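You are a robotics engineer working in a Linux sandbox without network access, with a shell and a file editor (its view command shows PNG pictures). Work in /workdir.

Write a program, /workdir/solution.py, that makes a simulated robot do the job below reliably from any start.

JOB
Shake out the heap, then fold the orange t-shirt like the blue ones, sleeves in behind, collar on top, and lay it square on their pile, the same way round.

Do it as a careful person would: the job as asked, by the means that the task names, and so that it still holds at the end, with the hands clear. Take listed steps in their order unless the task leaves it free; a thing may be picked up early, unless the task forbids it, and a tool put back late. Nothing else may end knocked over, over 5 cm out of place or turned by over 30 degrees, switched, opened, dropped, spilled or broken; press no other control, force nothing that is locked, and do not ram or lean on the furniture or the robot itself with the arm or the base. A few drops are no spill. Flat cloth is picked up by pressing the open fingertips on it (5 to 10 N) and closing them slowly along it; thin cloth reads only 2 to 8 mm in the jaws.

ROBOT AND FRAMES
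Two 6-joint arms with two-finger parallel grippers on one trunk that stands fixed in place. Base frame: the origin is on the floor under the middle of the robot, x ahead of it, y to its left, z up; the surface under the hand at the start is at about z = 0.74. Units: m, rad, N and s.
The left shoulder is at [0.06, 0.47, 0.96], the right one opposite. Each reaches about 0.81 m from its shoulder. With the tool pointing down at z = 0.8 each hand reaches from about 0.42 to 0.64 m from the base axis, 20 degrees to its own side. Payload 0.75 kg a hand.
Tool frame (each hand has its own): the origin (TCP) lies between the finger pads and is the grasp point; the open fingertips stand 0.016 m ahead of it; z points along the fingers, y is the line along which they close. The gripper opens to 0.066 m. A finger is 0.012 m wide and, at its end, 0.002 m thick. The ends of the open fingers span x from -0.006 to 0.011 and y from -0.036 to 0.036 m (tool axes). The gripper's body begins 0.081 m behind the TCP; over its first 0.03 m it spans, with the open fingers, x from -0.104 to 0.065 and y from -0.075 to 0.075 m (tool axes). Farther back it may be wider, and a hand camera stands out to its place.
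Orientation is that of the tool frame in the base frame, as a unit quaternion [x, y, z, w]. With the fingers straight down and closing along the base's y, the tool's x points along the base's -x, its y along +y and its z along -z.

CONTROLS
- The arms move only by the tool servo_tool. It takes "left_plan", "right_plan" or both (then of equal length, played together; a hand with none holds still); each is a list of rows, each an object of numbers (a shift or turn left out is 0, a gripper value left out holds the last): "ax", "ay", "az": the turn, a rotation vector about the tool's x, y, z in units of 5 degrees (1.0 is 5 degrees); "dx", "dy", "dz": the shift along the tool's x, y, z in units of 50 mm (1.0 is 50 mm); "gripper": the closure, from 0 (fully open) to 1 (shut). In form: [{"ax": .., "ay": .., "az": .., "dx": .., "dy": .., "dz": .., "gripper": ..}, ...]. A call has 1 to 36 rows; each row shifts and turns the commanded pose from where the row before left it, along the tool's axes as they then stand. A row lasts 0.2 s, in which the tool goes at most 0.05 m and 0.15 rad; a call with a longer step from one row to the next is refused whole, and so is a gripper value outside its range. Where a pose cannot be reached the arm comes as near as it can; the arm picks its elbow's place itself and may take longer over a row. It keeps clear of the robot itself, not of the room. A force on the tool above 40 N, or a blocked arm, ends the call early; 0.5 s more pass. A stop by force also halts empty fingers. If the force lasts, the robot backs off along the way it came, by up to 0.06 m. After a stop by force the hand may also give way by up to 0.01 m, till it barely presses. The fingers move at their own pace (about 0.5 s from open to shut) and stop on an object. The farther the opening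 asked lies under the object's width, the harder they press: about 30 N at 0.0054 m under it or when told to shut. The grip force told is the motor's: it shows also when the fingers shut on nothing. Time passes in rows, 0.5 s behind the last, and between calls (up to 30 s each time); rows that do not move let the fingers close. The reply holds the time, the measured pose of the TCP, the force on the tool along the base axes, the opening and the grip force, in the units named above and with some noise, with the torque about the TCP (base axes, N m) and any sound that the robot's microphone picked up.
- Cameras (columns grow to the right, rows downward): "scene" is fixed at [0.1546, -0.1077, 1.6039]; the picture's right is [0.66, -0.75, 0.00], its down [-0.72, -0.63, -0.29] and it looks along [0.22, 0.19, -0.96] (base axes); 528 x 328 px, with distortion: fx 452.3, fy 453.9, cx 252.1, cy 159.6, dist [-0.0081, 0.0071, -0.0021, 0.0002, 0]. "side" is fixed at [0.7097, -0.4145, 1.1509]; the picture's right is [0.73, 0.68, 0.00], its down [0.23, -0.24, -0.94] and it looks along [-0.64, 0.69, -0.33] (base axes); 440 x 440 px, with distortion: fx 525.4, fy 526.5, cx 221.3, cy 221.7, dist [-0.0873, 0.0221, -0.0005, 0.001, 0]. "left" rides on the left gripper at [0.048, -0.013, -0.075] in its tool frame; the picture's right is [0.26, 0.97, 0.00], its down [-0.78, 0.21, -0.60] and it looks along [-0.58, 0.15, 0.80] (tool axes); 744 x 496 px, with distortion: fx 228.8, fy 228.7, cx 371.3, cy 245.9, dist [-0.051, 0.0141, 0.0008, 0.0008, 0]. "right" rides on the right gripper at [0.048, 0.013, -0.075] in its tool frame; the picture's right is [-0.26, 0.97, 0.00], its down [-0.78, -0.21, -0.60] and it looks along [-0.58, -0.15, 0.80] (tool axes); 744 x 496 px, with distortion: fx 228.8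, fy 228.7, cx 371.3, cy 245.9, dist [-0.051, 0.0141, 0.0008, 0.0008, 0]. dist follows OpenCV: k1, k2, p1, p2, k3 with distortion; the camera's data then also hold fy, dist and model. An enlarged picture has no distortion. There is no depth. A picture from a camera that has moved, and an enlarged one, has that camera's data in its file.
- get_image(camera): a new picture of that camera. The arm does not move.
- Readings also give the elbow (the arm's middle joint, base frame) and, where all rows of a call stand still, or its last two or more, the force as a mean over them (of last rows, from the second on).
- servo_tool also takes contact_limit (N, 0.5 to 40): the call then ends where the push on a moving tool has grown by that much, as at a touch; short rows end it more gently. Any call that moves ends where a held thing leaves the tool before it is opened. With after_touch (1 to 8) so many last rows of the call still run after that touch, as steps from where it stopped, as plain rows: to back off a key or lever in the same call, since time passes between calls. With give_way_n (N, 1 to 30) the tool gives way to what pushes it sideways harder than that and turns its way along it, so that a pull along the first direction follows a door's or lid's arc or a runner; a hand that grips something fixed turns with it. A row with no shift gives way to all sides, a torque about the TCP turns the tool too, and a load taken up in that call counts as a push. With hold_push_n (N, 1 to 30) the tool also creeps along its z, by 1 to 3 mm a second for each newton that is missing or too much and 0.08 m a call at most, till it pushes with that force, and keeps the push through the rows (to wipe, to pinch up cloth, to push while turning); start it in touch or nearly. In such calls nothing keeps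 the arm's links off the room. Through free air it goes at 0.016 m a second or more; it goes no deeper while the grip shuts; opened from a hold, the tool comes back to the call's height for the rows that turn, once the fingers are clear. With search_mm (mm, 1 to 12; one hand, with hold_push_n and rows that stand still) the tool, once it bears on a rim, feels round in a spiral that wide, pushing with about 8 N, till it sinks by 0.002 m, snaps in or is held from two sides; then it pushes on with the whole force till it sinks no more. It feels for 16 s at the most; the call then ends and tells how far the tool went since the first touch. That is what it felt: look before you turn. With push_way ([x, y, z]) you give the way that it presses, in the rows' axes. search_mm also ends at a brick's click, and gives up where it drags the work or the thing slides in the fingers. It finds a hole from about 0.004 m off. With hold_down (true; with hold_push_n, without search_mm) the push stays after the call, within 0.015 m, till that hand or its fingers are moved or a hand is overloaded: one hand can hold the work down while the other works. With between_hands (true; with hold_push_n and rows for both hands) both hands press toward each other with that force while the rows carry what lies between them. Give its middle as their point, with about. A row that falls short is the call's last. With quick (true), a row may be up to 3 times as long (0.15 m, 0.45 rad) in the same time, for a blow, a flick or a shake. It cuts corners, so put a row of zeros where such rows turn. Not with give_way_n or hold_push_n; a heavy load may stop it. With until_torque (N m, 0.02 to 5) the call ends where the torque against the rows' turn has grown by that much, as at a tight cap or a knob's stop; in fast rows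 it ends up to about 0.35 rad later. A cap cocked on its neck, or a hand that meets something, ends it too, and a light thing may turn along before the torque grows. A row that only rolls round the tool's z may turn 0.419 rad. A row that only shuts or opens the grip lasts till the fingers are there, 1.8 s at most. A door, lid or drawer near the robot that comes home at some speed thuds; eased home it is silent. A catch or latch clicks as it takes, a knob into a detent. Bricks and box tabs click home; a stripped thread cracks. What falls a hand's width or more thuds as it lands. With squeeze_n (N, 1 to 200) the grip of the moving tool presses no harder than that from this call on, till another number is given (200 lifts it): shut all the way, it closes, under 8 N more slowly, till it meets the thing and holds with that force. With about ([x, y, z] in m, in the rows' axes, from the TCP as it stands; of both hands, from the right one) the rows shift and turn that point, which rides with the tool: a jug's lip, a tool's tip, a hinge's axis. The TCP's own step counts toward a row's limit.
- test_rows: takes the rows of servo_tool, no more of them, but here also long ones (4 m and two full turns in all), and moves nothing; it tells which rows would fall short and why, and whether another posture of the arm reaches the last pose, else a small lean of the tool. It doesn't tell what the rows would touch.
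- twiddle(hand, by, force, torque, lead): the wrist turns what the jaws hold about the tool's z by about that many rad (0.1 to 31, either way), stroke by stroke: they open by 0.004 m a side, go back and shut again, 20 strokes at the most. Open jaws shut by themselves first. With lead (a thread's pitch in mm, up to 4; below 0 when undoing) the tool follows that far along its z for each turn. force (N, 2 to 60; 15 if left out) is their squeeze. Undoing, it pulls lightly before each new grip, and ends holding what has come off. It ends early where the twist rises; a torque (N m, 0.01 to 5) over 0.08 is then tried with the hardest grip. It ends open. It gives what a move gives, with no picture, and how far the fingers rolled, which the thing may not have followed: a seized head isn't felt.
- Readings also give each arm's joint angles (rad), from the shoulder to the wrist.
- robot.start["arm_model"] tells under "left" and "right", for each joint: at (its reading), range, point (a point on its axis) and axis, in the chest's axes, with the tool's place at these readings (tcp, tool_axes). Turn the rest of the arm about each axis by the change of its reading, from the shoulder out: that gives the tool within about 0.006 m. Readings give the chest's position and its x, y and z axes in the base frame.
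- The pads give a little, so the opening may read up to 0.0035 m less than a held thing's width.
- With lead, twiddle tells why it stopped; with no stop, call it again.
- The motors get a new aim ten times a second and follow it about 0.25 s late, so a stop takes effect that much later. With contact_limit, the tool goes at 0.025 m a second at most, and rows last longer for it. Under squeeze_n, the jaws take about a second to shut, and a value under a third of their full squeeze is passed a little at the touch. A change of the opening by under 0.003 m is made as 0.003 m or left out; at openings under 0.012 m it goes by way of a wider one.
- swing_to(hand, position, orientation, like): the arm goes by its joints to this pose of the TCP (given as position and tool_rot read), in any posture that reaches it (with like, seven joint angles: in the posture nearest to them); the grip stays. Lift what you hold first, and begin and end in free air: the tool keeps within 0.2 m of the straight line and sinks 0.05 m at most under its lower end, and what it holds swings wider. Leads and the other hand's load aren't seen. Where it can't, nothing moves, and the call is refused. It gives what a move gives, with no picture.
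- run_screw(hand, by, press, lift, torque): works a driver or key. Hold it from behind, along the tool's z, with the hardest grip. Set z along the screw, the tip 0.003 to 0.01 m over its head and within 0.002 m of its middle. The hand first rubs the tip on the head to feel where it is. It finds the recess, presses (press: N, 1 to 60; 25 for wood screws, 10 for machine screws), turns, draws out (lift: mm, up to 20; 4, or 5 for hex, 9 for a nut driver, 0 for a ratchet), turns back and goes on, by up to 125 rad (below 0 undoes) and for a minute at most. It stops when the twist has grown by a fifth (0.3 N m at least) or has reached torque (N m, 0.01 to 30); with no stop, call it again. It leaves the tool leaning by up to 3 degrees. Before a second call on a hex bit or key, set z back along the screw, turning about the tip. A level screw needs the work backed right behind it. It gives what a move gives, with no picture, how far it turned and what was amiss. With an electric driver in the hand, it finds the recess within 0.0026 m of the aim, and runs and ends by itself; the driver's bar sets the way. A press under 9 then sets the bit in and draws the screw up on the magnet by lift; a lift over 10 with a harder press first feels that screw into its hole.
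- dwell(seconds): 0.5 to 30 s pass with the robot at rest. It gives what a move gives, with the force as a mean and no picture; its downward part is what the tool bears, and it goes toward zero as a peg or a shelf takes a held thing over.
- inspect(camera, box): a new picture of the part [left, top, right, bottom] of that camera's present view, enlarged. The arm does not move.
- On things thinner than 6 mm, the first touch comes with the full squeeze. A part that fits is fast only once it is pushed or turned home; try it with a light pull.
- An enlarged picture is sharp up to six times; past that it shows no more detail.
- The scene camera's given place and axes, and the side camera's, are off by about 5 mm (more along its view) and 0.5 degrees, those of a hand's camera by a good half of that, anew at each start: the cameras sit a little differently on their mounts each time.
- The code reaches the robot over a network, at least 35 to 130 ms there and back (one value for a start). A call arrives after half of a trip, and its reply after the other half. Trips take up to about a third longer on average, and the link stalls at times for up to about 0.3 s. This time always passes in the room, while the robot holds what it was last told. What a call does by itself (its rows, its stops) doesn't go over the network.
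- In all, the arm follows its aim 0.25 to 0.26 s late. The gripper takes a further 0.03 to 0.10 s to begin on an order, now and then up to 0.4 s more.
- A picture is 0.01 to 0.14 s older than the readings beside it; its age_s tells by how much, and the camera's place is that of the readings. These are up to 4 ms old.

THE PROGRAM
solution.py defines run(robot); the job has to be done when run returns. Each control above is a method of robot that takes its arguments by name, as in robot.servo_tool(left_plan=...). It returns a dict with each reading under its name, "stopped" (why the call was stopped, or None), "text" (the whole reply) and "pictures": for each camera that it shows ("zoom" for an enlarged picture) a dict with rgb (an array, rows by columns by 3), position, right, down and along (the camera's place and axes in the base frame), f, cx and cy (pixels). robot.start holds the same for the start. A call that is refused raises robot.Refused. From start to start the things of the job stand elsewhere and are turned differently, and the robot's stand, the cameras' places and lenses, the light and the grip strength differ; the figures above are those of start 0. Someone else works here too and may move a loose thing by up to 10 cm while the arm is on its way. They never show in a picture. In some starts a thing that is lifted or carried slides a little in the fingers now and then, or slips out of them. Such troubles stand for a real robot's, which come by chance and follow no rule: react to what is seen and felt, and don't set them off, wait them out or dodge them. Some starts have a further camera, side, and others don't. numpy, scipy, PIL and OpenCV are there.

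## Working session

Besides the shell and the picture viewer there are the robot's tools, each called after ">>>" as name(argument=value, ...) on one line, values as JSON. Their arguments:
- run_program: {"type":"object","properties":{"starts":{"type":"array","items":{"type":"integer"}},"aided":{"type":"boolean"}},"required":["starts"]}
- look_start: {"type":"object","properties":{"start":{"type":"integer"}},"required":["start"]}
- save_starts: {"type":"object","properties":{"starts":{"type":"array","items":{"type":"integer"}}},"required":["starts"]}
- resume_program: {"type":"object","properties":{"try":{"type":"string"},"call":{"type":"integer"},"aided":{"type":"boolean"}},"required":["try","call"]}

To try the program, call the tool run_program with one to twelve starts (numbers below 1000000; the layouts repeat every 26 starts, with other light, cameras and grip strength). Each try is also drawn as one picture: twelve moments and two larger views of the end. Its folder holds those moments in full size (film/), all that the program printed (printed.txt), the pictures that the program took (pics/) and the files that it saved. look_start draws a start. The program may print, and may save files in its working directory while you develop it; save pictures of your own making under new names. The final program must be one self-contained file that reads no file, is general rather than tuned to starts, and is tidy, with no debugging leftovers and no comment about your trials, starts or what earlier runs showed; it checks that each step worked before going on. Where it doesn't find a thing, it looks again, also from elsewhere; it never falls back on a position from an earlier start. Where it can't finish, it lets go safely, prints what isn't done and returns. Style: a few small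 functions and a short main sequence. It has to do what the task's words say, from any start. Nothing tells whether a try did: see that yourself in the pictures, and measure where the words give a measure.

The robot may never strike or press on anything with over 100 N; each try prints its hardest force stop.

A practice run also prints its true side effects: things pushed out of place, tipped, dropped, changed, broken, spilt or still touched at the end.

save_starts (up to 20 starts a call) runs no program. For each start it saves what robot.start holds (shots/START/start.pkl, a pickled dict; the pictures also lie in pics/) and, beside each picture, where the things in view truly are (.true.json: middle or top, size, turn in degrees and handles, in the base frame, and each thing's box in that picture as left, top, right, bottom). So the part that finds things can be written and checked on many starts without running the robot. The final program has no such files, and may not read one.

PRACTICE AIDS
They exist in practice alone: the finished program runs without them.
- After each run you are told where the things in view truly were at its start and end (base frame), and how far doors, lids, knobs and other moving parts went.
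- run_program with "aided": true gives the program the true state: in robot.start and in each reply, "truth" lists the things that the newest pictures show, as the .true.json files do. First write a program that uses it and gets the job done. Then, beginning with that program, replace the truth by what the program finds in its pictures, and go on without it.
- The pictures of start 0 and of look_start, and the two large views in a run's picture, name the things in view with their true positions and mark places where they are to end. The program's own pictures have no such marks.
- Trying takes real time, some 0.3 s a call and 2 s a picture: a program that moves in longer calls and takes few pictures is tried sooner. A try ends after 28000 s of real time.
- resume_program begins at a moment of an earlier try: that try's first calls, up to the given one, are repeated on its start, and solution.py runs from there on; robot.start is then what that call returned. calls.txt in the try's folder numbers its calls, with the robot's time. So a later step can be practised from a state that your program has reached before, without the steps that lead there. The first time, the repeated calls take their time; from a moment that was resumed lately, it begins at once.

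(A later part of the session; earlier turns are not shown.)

View /workdir/t.png

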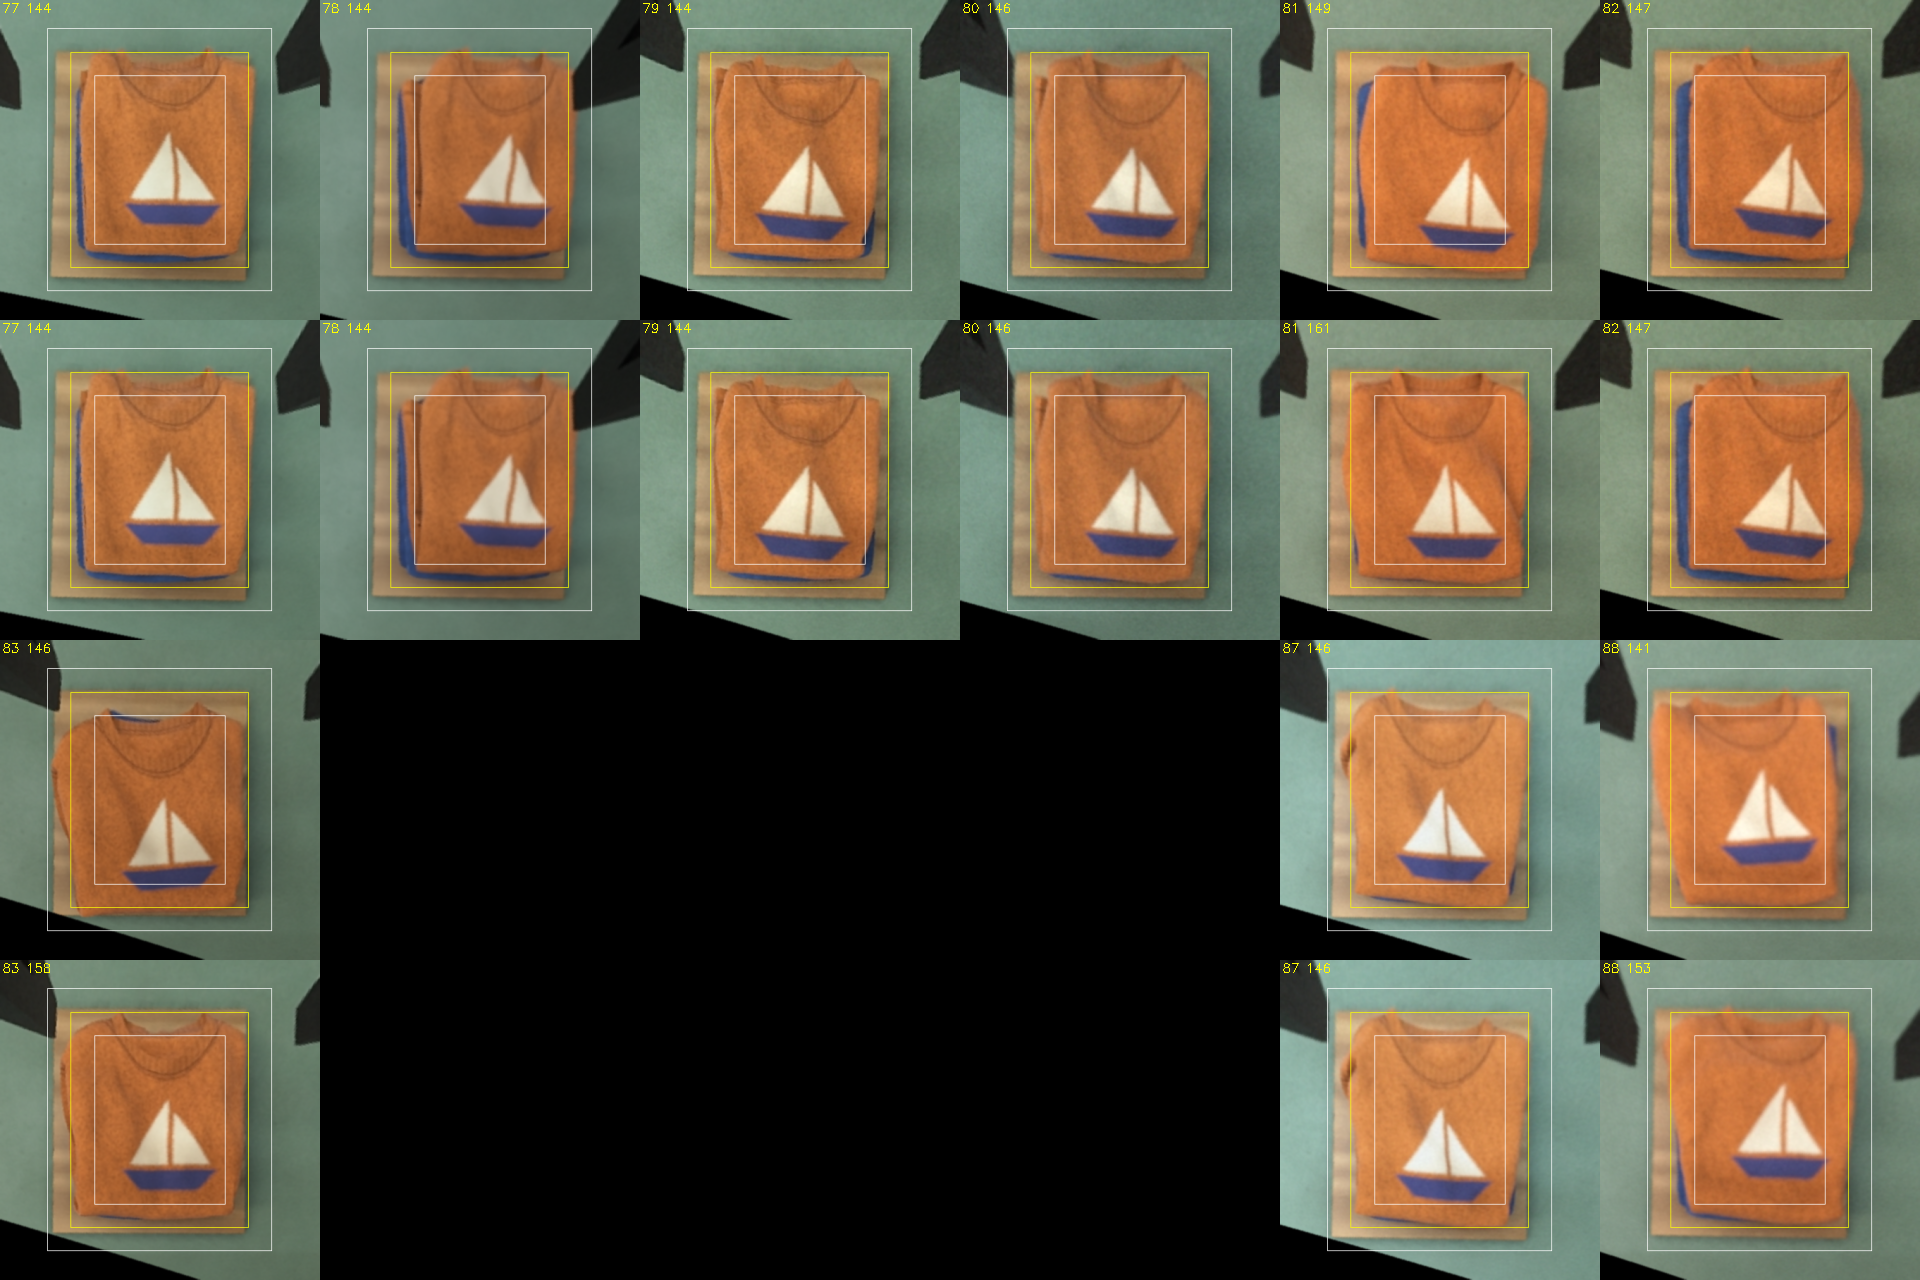

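```bash
cd /workdir; wc -l src/*.py; cat src/a_motion.py src/c_hands.py
```

```text
  238 src/a_motion.py
  294 src/b_sight.py
  188 src/c_hands.py
  155 src/d_open.py
  126 src/e_fold.py
  192 src/f_stack.py
   52 src/z_main.py
 1245 total
"""Shake out a heaped t-shirt, fold it like the ones on the pile and lay it on them."""
import copy
from collections import namedtuple

import cv2
import numpy as np
from scipy.ndimage import map_coordinates
from scipy.optimize import least_squares
from scipy.spatial.transform import Rotation

HANDS = ("left", "right")
SIDE = {"left": 1, "right": -1}
OTHER = {"left": "right", "right": "left"}
X, Y, Z = np.eye(3)
TABLE = 0.74                 # height of the table top
BEAM = 0.175                 # front of the beam that carries the arms
UPPER_ARM, FOREARM, HAND = 0.306, 0.300, 0.200
TIPS = 0.016                 # fingertips ahead of the tool point
HALF_JAW = 0.034             # half of the full opening
PILE = 0.05                  # height of the pile
EMPTY = 0.0007               # shut jaws that read less hold nothing


class Trouble(Exception):
    """A step did not work, but may if it is tried again."""


class Untidy(Trouble):
    """The shirt does not lie as a step needs it."""


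def expect(fact, complaint):
    if not fact:
        raise Untidy(complaint)


# ---------------------------------------------------------------- geometry

def unit(v):
    return np.asarray(v, float) / np.linalg.norm(v)


def at(xy, height=0.0):
    """The point at this height over the table."""
    return np.array([xy[0], xy[1], TABLE + height])


def flat(v):
    return np.array([v[0], v[1], 0.0])


def heading(v):
    return np.arctan2(v[1], v[0])


def toward(angle):
    return np.array([np.cos(angle), np.sin(angle)])


def leftward(v):
    return np.array([-v[1], v[0]])


def leaning(way, angle):
    """The turn that swings downward fingers by this angle toward a level direction."""
    return Rotation.from_rotvec(angle * np.cross(unit(flat(way)), Z))


def yawing(angle):
    return Rotation.from_euler("z", angle)


def down(yaw):
    """Fingers straight down, closing along the heading yaw + 90 degrees."""
    return yawing(yaw) * Rotation.from_quat([0, 1, 0, 0])


def shoulder(hand):
    return np.array([0.06, 0.47 * SIDE[hand], 0.96])


def arm_angles(hand, place, turn):
    """Room left to the arm's limits (m), the forearm's frame and the three wrist angles."""
    wrist = place - HAND * turn.apply(Z) - shoulder(hand)
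    span = np.linalg.norm(wrist)
    slope = np.arctan2(np.hypot(*wrist[:2]), wrist[2])
    bend = [np.arccos(np.clip((a * a + span * span - b * b) / (2 * a * span), -1, 1))
            for a, b in ((UPPER_ARM, FOREARM), (FOREARM, UPPER_ARM))]
    forearm = Rotation.from_euler("ZY", [heading(wrist), slope + bend[1]])
    m = (forearm.inv() * turn).as_matrix()
    roll, pitch, twist = np.arctan2(m[1, 2], m[0, 2]), np.arccos(m[2, 2]), np.arctan2(m[2, 1], -m[2, 0])
    room = min(0.6 - span, 0.2 * (1.419 - slope + bend[0]), 0.2 * (2.199 - pitch), 0.2 * (3.0 - abs(twist)))
    return room, forearm, (roll, pitch, twist)


def room(hand, place, turn):
    return arm_angles(hand, place, turn)[0]


def within_reach(hand, place, turn):
    """This orientation, with the fingers swung away from the shoulder as far as the reach asks."""
    line = unit(place - shoulder(hand))
    longest = leaning(line, -0.26).apply(line)
    swing = Rotation.align_vectors([longest], [turn.apply(Z)])[0].as_rotvec()
    for share in np.linspace(0, 1, 51):
        swung = Rotation.from_rotvec(share * swing) * turn
        if room(hand, place, swung) > 0.006:
            return swung
    raise Trouble(f"the {hand} hand cannot reach {np.round(place, 2)}")


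def pinching(hand, xy, across, most_turn=80):
    """Orientation with both fingertips level at xy, closing as nearly along `across` as the arm can.

    Returns it with its awkwardness (rad), or (None, inf).
    """
    outward = heading(at(xy) - shoulder(hand))
    yaw = (heading(across) - outward) % np.pi - np.pi / 2 + outward
    choices = sorted((abs(lean) + 1.3 * abs(more), lean, more)
                     for lean in range(0, 55, 3) for more in range(-most_turn, most_turn + 1, 10))
    for cost, lean, more in choices:
        way = yaw + np.radians(more)
        turn = leaning(toward(way), np.radians(lean)) * down(way)
        if all(room(hand, at(xy) - back * turn.apply(Z), turn) > 0.010 for back in (0.008, 0.07)):
            return turn, np.radians(cost)
    return None, np.inf


def pressing(hand, points, angles):
    """Orientations with level fingertips along a way, which turn by these angles and lean as little as they can."""
    outward = heading(at(points[-1]) - shoulder(hand))
    for lean in np.radians(range(24, 48, 3)):
        for more in np.radians([30, 15, 45, 0, 60, -15, -30]):
            turns = [leaning(toward(yaw), lean) * down(yaw) for yaw in outward - SIDE[hand] * more + angles - angles[-1]]
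            if all(room(hand, tips_at(point, 0, turn).place, turn) > 0.008 for point, turn in zip(points, turns)):
                return turns
    raise Trouble(f"the {hand} hand cannot slide the shirt there")


# ---------------------------------------------------------------- moving

Aim = namedtuple("Aim", "place turn grip", defaults=(None, None, None))


def tips_at(xy, height, turn):
    """The pose that has the fingertips at this height over a point."""
    return Aim(at(xy, height) - TIPS * turn.apply(Z), turn)


def between(first, last, share):
    """The pose at this share of the way between two poses."""
    swing = (first.turn.inv() * last.turn).as_rotvec()
    return Aim(first.place + share * (last.place - first.place),
               first.turn * Rotation.from_rotvec(share * swing), last.grip)


def halfway(hand, first, last):
    """The pose midway between two, on the way round that the wrist's twist allows."""
    middle = between(first, last, 0.5)
    before, twist, after = (arm_angles(hand, pose.place, pose.turn)[2][2] for pose in (first, middle, last))
    wound = abs(after - before) > 2 and abs(twist - (before + after) / 2) > 2
    return middle._replace(turn=middle.turn * yawing(np.pi)) if wound else middle


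class Arms:
    """Both arms: keeps track of the commanded poses and turns ways into rows."""

    def __init__(self, robot):
        self.robot = robot
        self.readings = robot.start
        self.aim = {hand: self.pose(hand) for hand in HANDS}

    def pose(self, hand):
        return Aim(np.array(self.readings[hand + "_position"]), Rotation.from_quat(self.readings[hand + "_tool_rot"]))

    def tips(self, hand):
        """Where the fingertips are."""
        pose = self.pose(hand)
        return pose.place + TIPS * pose.turn.apply(Z)

    def holds(self, hand):
        return EMPTY < self.readings[hand + "_opening"] < 0.02

    def push(self, hand):
        """How hard the hand presses down."""
        return self.readings[hand + "_ft_force"][2]

    def gap(self):
        return np.linalg.norm(self.pose("left").place - self.pose("right").place)

    def move(self, *legs, step=0.045, quick=False):
        """Go through legs, each a dict of hand: Aim; what an Aim leaves out stays."""
        swing = 0.42 if quick else 0.14
        hands = [hand for hand in HANDS if any(hand in leg for leg in legs)]
        wanted = {hand: self.aim[hand] for hand in hands}
        poses = [wanted]
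        for leg in legs:
            goal = {}
            for hand in hands:
                place, turn, grip = leg.get(hand, Aim())
                goal[hand] = Aim(wanted[hand].place if place is None else np.array(place, float),
                                 wanted[hand].turn if turn is None else turn, grip)
            far = any((wanted[hand].turn.inv() * goal[hand].turn).magnitude() > 1 for hand in hands)
            stages = [wanted, *[{hand: halfway(hand, wanted[hand], goal[hand]) for hand in hands}] * far, goal]
            for pose in sum((self.split(*ends, step, swing) for ends in zip(stages, stages[1:])), []):
                pose = {hand: aim._replace(turn=within_reach(hand, aim.place, aim.turn)) for hand, aim in pose.items()}
                poses += self.split(poses[-1], pose, step * 1.05, swing * 1.05)
            wanted = goal
        for first in range(0, len(poses) - 1, 36):
            self.play(poses[first:first + 37], quick)

    @staticmethod
    def split(first, last, step, swing):
        need = max(max(np.linalg.norm(last[hand].place - first[hand].place) / step,
                       (first[hand].turn.inv() * last[hand].turn).magnitude() / swing) for hand in first)
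        count = max(1, int(np.ceil(need - 1e-6)))
        return [{hand: between(first[hand], last[hand], (i + 1) / count) for hand in first} for i in range(count)]

    def play(self, poses, quick):
        plans = {hand + "_plan": [] for hand in poses[0]}
        for before, after in zip(poses, poses[1:]):
            for hand, aim in after.items():
                back = before[hand].turn.inv()
                values = [*back.apply(aim.place - before[hand].place) / 0.05,
                          *(back * aim.turn).as_rotvec(degrees=True) / 5]
                row = dict(zip(("dx", "dy", "dz", "ax", "ay", "az"), map(float, values)))
                if aim.grip is not None:
                    row["gripper"] = float(aim.grip)
                plans[hand + "_plan"].append(row)
        try:
            self.readings = self.robot.servo_tool(**plans, quick=quick)
        except self.robot.Refused as refusal:
            raise Trouble(f"a move was refused: {refusal}") from None
        why = self.readings["stopped"] or next((key for key in self.readings if "out of reach" in key), None)
        for hand, aim in poses[-1].items():
            self.aim[hand] = self.pose(hand) if why else aim._replace(grip=None)
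        if why:
            raise Trouble(why)


# ---------------------------------------------------------------- working

# A point of the cloth's edge, the way out of the cloth there, the hand's turn and the height that the cloth lies at.
Grasp = namedtuple("Grasp", "spot out turn level", defaults=(0.0,))


def look_out(hand):
    """The pose from which a hand's camera overlooks the table without hiding it from the scene camera."""
    turn = leaning(-SIDE[hand] * Y, 0.38) * down(-SIDE[hand] * np.pi / 2)
    return Aim(np.array([0.44, 0.36 * SIDE[hand], 1.15]), turn, 0.0)


def grasp_at(hand, spot, out, most_turn=80):
    turn, _ = pinching(hand, spot, out, most_turn)
    expect(turn is not None, f"the {hand} hand cannot get at {np.round(spot, 2)}")
    return Grasp(np.array(spot), unit(out), turn)


def from_aside(inward, tilt):
    """Fingers tilted from straight down toward a level way, one above the other, with the camera on the robot's side."""
    return leaning(inward, np.radians(tilt)) * down((heading(inward) % np.pi) - np.pi / 2)


def lower_tip(turn, closure):
    """From the tool point to the end of the lower finger."""
    jaws = turn.apply(Y)
    return TIPS * turn.apply(Z) - np.sign(jaws[2]) * (HALF_JAW * (1 - closure) + 0.001) * jaws


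class Worker:
    """The robot's skills: looking at the table, taking cloth and letting it go."""

    def __init__(self, robot):
        self.robot = robot
        self.arms = Arms(robot)
        self.move = self.arms.move
        self.camera_turn = {hand: np.zeros(3) for hand in HANDS}
        self.wrist_errors = np.zeros(3)
        self.near_edge = None
        self.pile = None

    def view(self, camera):
        return View(self.robot.get_image(camera=camera)["pictures"][camera])

    def retire(self, hands=HANDS):
        """Take these hands up and aside."""
        away = [hand for hand in hands if np.linalg.norm(self.arms.aim[hand].place - look_out(hand).place) > 0.005]
        if away:
            lift = {hand: Aim(at(self.arms.aim[hand].place, max(0.16, self.arms.aim[hand].place[2] - TABLE))) for hand in away}
            self.move(lift, {hand: look_out(hand) for hand in away}, step=0.09, quick=True)

    def rise(self, hands, height):
        self.move({hand: Aim(self.arms.aim[hand].place + height * Z) for hand in hands})

    def glance(self):
        return Chart([self.view("scene")])

    def survey(self, hands=HANDS, height=0.004):
        """A chart of the table; the hands' cameras add what the scene camera misses of the cloth."""
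        self.retire(hands)
        views = [self.view("scene")]
        chart = Chart(views)
        for hand in sorted(hands, key=lambda hand: -SIDE[hand] * chart.blind_side()):
            if chart.blind_side() or chart.area() < 0.005:
                view = self.view(hand)
                self.camera_turn[hand] = register(view, chart, self.camera_turn[hand])
                views.append(view.turned(self.camera_turn[hand]))
                chart = Chart(views)
        return Chart(views, height)

    def edge_shift(self, hand, grasp):
        """From the expected point of the cloth's edge to where the hand's own camera sees it."""
        out, aside = np.mgrid[-45:46, -30:31] / 1000
        shifts = out[..., None] * grasp.out + aside[..., None] * leftward(grasp.out)
        covered = morph(self.view(hand).read(grasp.spot + shifts, grasp.level + 0.004) == ORANGE, cv2.MORPH_OPEN, 7)
        best = np.unravel_index(np.argmax(np.where(covered, out - 0.7 * np.abs(aside), -1)), out.shape)
        if not covered[best] or out[best] > 0.04:
            raise Trouble("the cloth's edge is not where it was seen")
        return shifts[best]

    def pinch(self, grasps, inset=0.011, grip=0.4):
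        """Press the open fingertips on the cloth's edge and close them along it."""
        place, way = {}, {}
        for hand, grasp in grasps.items():
            way[hand] = grasp.turn.apply(Z)
            slant = np.abs(grasp.turn.apply([X, Y])[:, 2]) @ [0.008, 1.4 * HALF_JAW * (1 - grip)]
            place[hand] = at(grasp.spot - inset * grasp.out, grasp.level + slant) - TIPS * way[hand]
        self.move({hand: Aim(place[hand] - 0.07 * way[hand] + 0.06 * Z, grasps[hand].turn, grip) for hand in grasps},
                  step=0.09, quick=True)
        self.move({hand: Aim(place[hand] - 0.045 * way[hand]) for hand in grasps}, step=0.03)
        idle = {hand: self.arms.push(hand) for hand in grasps}
        for hand, grasp in grasps.items():
            lag = self.lag(hand)
            place[hand] += flat(self.edge_shift(hand, grasp)) - flat(lag) - max(0, lag[2] - 0.005) * Z
        self.move({hand: Aim(place[hand] - 0.04 * way[hand]) for hand in grasps},
                  {hand: Aim(place[hand] - 0.009 * Z) for hand in grasps}, step=0.02)
        for hand in grasps:
            place[hand] += 0.0003 * max(0, self.arms.push(hand) - idle[hand] - 9) * Z
        try:
            self.move(*[{hand: Aim(place[hand] - (0.009 - 0.001 * i) * Z, None, grip + (1 - grip) * i / 5) for hand in grasps}
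                        for i in range(1, 6)])
        except Trouble:
            self.move({hand: Aim(grip=1.0) for hand in grasps})
        self.check(grasps)

    def lag(self, hand):
        """From the commanded place to the measured one."""
        return self.arms.pose(hand).place - self.arms.aim[hand].place

    def slip_out(self, ways):
        """Open tilted jaws, with the lower finger kept still, and draw them out along these level ways."""
        held = {hand: self.arms.aim[hand] for hand in ways}
        opened = [{hand: Aim(aim.place + lower_tip(aim.turn, 1) - lower_tip(aim.turn, closure), None, closure)
                   for hand, aim in held.items()} for closure in (0.8, 0.6, 0.6)]
        self.move(*opened, {hand: Aim(aim.place + 0.055 * flat(ways[hand])) for hand, aim in opened[-1].items()}, step=0.02)
        self.rise(ways, 0.08)

    def check(self, hands):
        for hand in hands:
            if not self.arms.holds(hand):
                raise Trouble(f"the {hand} hand holds no cloth")

    def let_go(self, hands, grip=0.5):
        """Open the jaws and draw the fingers back."""
        self.move({hand: Aim(grip=grip) for hand in hands})
        self.move({hand: Aim(self.arms.aim[hand].place + 0.05 * Z - 0.04 * self.arms.aim[hand].turn.apply(Z))
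                   for hand in hands}, step=0.03)

    def brush_off(self, ways):
        """Open the jaws and leave along these level ways, which lays the held edge flat."""
        self.move({hand: Aim(grip=0.6) for hand in ways})
        places = {hand: self.arms.aim[hand].place for hand in ways}
        self.move(*[{hand: Aim(places[hand] + ahead * flat(ways[hand]) + height * Z) for hand in ways}
                    for ahead, height in ((0.005, 0.012), (0.03, 0.022), (0.04, 0.08))], step=0.025)

    def release(self):
        """Lower what the hands hold to the table and let go of it."""
        held = [hand for hand in HANDS if self.arms.holds(hand)]
        if any(self.arms.tips(hand)[2] > TABLE + 0.15 for hand in held):
            self.move(*[{hand: Aim(at([self.near_edge + ahead, 0.12 * SIDE[hand]], height), down(-0.6 * SIDE[hand])) for hand in held}
                        for ahead, height in ((0.1, 0.35), (0.25, 0.5), (0.17, 0.1))])
        low = [hand for hand in HANDS if self.arms.tips(hand)[2] < TABLE + 0.25]
        if low:
            self.let_go(low, 0.0)
        self.retire()

    def slide(self, start, goal, spots):
        """Press each hand's open fingertips on its spot of the cloth and slide the cloth from one frame to another."""
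        shares = np.linspace(0, 1, 10)
        angles = start.angle + shares * (goal.angle - start.angle)
        frames = [Frame(start.origin + share * (goal.origin - start.origin), angle) for share, angle in zip(shares, angles)]
        lags = self.sweep({hand: [frame.point(spot) for frame in frames] for hand, spot in spots.items()}, angles)
        self.move({hand: Aim(self.arms.aim[hand].place - flat(self.lag(hand) - lags[hand])) for hand in spots})
        self.lift_off(spots)

    def sweep(self, points, angles):
        """Press open fingertips on the cloth and move them through these points; gives their lags at the first."""
        turns = {hand: pressing(hand, points[hand], angles) for hand in points}

        def leg(i, height):
            return {hand: tips_at(points[hand][i], height, turns[hand][i])._replace(grip=0.0) for hand in points}
        self.move(leg(0, 0.12), step=0.09, quick=True)
        self.move(leg(0, 0.04), leg(0, -0.004), step=0.025)
        lags = {hand: self.lag(hand) for hand in points}
        self.move(*[leg(i, -0.004) for i in range(1, len(angles))], step=0.025)
        return lags

    def lift_off(self, hands):
        self.move({hand: Aim(self.arms.pose(hand).place + 0.07 * Z) for hand in hands})

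    def stretch(self, widest, step=0.026):
        """Draw the hands apart till the cloth between them is taut; gives their distance then."""
        places = {hand: self.arms.aim[hand].place for hand in HANDS}
        middle, line = sum(places.values()) / 2, places["left"] - places["right"]
        for width in np.arange(np.linalg.norm(line) + step, widest, step):
            self.move({hand: Aim(middle + SIDE[hand] * width / 2 * unit(line)) for hand in HANDS})
            if width - self.arms.gap() > 0.02:
                break
        self.check(HANDS)
        return self.arms.gap()

    def shake(self, hands, depth=0.11):
        top = {hand: Aim(self.arms.aim[hand].place) for hand in hands}
        low = {hand: Aim(top[hand].place - depth * Z) for hand in hands}
        self.move(*[low, low, top, top] * 2, step=0.14, quick=True)
        self.check(hands)
```

```bash
cd /workdir; cat src/d_open.py src/z_main.py
```

```text
# ---------------------------------------------------------------- opening the shirt

FLANK = Shirt.parts("neck", "shoulder") | Shirt.parts("sleeve", "cuff", "side", side=1)
SPREAD = Shirt.parts("neck", "hem") | Shirt.parts("shoulder", "sleeve", "cuff", "side", side=1)
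HEM_CORNER = Shirt.parts("hem", "side") & (Shirt.POINTS[:, 0] > -0.05) & (Shirt.POINTS[:, 1] < 0.2)
OPEN = 0.058                 # the shirt covers more than this when its corners show (square metres)
SLANT = 0.5                  # the hanging cloth is trailed this far ahead for each step aside


def handy_tip(chart, hand, *ways):
    """The grasp of the cloth's farthest tip in the first of these directions that the hand reaches well, or None."""
    for way in map(unit, ways):
        turn, awkwardness = pinching(hand, chart.tip(way), way)
        if awkwardness < 0.9:
            return Grasp(chart.tip(way), way, turn)
    return None


def take_tip(worker, hand, way):
    """Pinch the cloth's farthest tip in this direction, or else one on the hand's own side."""
    own = np.array([0.0, SIDE[hand]])
    for _ in range(3):
        worker.retire([hand])
        chart = worker.glance() if worker.arms.holds(OTHER[hand]) else worker.survey()
        grasp = handy_tip(chart, hand, way, own + X[:2], own, own - X[:2]) or grasp_at(hand, chart.tip(-X[:2]), -X[:2])
        try:
            return worker.pinch({hand: grasp}, inset=0.014)
        except Trouble:
            worker.let_go([hand])
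    raise Trouble(f"the {hand} hand gets no hold of the shirt")


def bring_over(worker, hand):
    """Lift what a hand holds and lay it down in the middle of the table, with the held part toward the other hand."""
    worker.rise([hand], 0.1)
    worker.move({hand: Aim(at(worker.arms.aim[hand].place, 0.36))},
                *[{hand: Aim(at([worker.near_edge + 0.13, y * SIDE[hand]], height), down(-0.8 * SIDE[hand]))}
                  for y, height in ((0.2, 0.5), (-0.1, 0.05))])
    worker.let_go([hand])
    worker.retire()


def hang_out(worker, hand):
    """Lift the cloth clear, shake it and trail it aside on the table; gives the way in which its far corner points."""
    def place(y, height):
        return at([worker.near_edge + 0.14 + SLANT * y, y * SIDE[hand]], height)
    outward = place(0, 0) - shoulder(hand)
    worker.rise([hand], 0.1)
    worker.move({hand: Aim(place(0.0, 0.62) + 0.03 * SIDE[hand] * Y, leaning(outward, 1.2) * down(heading(outward)))})
    worker.shake([hand])
    worker.move({hand: Aim(place(-0.08, 0.57))}, {hand: Aim(place(0.14, 0.32))},
                {hand: Aim(place(0.26, 0.24), leaning(outward, 0.8) * down(heading(outward) / 2))}, step=0.035)
    worker.check([hand])
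    return unit([-SLANT, -SIDE[hand]])


def first_hold(chart):
    """The hands that take the cloth in turn, so that the right one gets a corner of the hem, and the way to the first tip."""
    if chart.area() < OPEN:
        return ["left", "right", "left"], Y[:2]
    shirt = Shirt.find(chart, HEM_CORNER, range(72, 164, 4))
    say('hem',round(shirt.match(chart, HEM_CORNER),2),round(np.degrees(shirt.angle)),shirt.point(HALF_OUTLINE[1]).round(2)); snap('hem',shirt) #dev
    if shirt.match(chart, HEM_CORNER) > 0.9:
        return ["right", "left"], shirt.way([1, -1])
    return ["left", "right"], unit([2, 1])


def take_far_corners(worker):
    """Let the cloth hang from each hand in turn while the other takes its lowest corner."""
    chart = worker.survey()
    hands, way = first_hold(chart)
    say('order',hands,way.round(2)) #dev
    if not handy_tip(chart, hands[0], way):
        take_tip(worker, hands[1], way)
        bring_over(worker, hands[1])
        way = SIDE[hands[0]] * Y[:2]
    take_tip(worker, hands[0], way)
    for hand in hands[:-1]:
        if worker.arms.holds(OTHER[hand]):
            worker.let_go([OTHER[hand]])
            worker.retire([OTHER[hand]])
        take_tip(worker, OTHER[hand], hang_out(worker, hand))
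    worker.rise(hands[-1:], 0.1)


def shake_out(worker, _):
    """Shake the shirt, stretch it between two far corners and lay it down; the right hand keeps its corner."""
    def both(x, height):
        middle = worker.near_edge - 0.15
        return {hand: Aim(at([x, middle + SIDE[hand] * width / 2], height), down(-0.6 * SIDE[hand])) for hand in HANDS}
    take_far_corners(worker)
    width = min(0.40, worker.arms.gap())
    worker.move(both(0.50, 0.44))
    width = worker.stretch(0.58) - 0.01
    say('diagonal',round(width,3)) #dev
    worker.move(both(0.64, 0.38), both(0.57, 0.26), both(worker.near_edge + 0.06, 0.04))
    worker.let_go(["left"], 0.3)


def take_flank(worker):
    """Get the far sleeve into the left hand and the hem's corner of the same side into the right."""
    holding = worker.arms.holds("right")
    chart = worker.survey(["left"] if holding else HANDS)
    shirt = Shirt.find(chart, FLANK, range(36, 128, 4))
    up, off, corner = shirt.way(unit([1, 2])), shirt.way(unit([1, -1])), shirt.point(HALF_OUTLINE[1])
    kept = holding and np.linalg.norm(worker.arms.tips("right")[:2] - corner) < 0.075
    say('flank',round(shirt.match(chart, FLANK),2),round(shirt.match(chart, Shirt.parts("sleeve", side=1)),2),round(np.degrees(shirt.angle)),shirt.local(worker.arms.tips("right")[:2]).round(3)); snap('flank',shirt) #dev
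    expect(shirt.match(chart, FLANK) > (0.45 if kept else 0.6) and shirt.match(chart, Shirt.parts("sleeve", side=1)) > 0.35
           and shirt.angle > 0.6, "the shirt has not fallen open")
    if holding and not kept:
        worker.move({"right": Aim(at([worker.near_edge + 0.07, -0.2], 0.04))}, step=0.03)
        raise Trouble("the right hand has not got the hem's corner")
    grasps = {"left": grasp_at("left", chart.edge(shirt.point([0.20, 0.347]), up, 0.05), up, 50)}
    if not kept:
        grasps["right"] = grasp_at("right", chart.tip(off, corner), off)
    worker.pinch(grasps)
    worker.rise(HANDS, 0.08)


def spread(worker):
    """Shake the shirt by its flank and lay it across the table, keeping hold of it; gives where it ought to lie."""
    bed = Frame([max(0.49, worker.near_edge + 0.215), -0.225], np.radians(100))

    def both(across, height, hanging=1.0):
        lead = {"left": 0.048, "right": 0.0}
        return {hand: Aim(at(bed.point([across - lead[hand] * (1 - hanging), 0.175 + SIDE[hand] * width / 2]),
                             height + lead[hand] * hanging), down(bed.angle - np.pi / 2 - 0.3 * SIDE[hand])) for hand in HANDS}
    width = 0.28
    worker.move(both(0.0, 0.45))
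    width = worker.stretch(0.42) - 0.02
    worker.move(both(0.0, 0.45))
    worker.shake(HANDS, 0.05)
    far = min(0.26, 0.745 - bed.origin[0])
    worker.move(both(far, 0.41), both(far - 0.01, 0.36), both(far - 0.12, 0.22), both(0.0, 0.10, 0.5), both(-0.08, 0.045, 0),
                both(-0.14, 0.025, 0), step=0.04)
    worker.check(HANDS)
    return Shirt(bed.point([-0.025, -0.006]), bed.angle + 0.07)


def lay_flat(worker, _):
    """Spread the shirt on its face with its collar to the left, and fold its near side in."""
    take_flank(worker)
    shirt = spread(worker)
    chart = worker.glance()
    in_sight = chart.sees(shirt.point(Shirt.POINTS[SPREAD])).mean() > 0.5
    say('seen',chart.sees(shirt.point(Shirt.POINTS[SPREAD])).mean().round(2),shirt.origin.round(3)) #dev
    if in_sight:
        shirt = Shirt.find(chart, SPREAD, range(96, 110, 4))
    say('spread',shirt.origin.round(3),round(np.degrees(shirt.angle)),round(shirt.match(chart,SPREAD,0.025),2),chart.shows_print(),[shirt.local(worker.arms.tips(h)[:2]).round(3) for h in HANDS]); snap('spread',shirt) #dev
    if chart.shows_print() or in_sight and shirt.match(chart, SPREAD, 0.025) < 0.55:
        raise Trouble("the shirt does not lie flat on its face")
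    fold_near_side(worker, shirt)
    return shirt


# ---------------------------------------------------------------- the job

STEPS = ((clear_pile, "taking the shirt off the pile again"), (shake_out, "shaking the shirt out"),
         (lay_flat, "spreading it and folding its first side in"), (smooth_out, "smoothing it"),
         (fold_far_side, "folding its second side in"), (turn_strip, "turning it"),
         (fold_across, "folding it in half"), (stack, "laying it on the pile"), (square_up, "squaring it with the pile"))
ROUNDS, TRIES = 8, 4


def let_go_safely(worker):
    for _ in range(TRIES):
        try:
            return worker.release()
        except Trouble as trouble:
            print(f"Letting go: {trouble}.")


def persist(worker, step, shirt):
    """Do a step, and do it again after a miss or a slip."""
    for left in reversed(range(TRIES)):
        say('STEP',step.__name__,CALLS[0],'t=%.0f'%worker.arms.readings['time']) #dev
        try:
            return step(worker, shirt)
        except Trouble as trouble:
            say('TROUBLE',trouble) #dev
            let_go_safely(worker)
            if isinstance(trouble, Untidy) or not left:
                raise


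def work_through(worker, steps=STEPS, shirt=None):
    """Go through the steps once; gives the names of those that are not done."""
    for index, (step, name) in enumerate(steps):
        try:
            shirt = persist(worker, step, shirt)
        except Trouble as trouble:
            print(f"While {name}: {trouble}.")
            return [name for _, name in steps[index:]]
    return []


def run(robot):
    worker = Worker(robot)
    worker.near_edge = worker.survey().near_edge()
    for _ in range(ROUNDS):
        undone = work_through(worker)
        if not undone:
            break
    let_go_safely(worker)
    print("Not done: " + "; ".join(undone) + "." if undone else "The shirt lies folded on the pile.")
```

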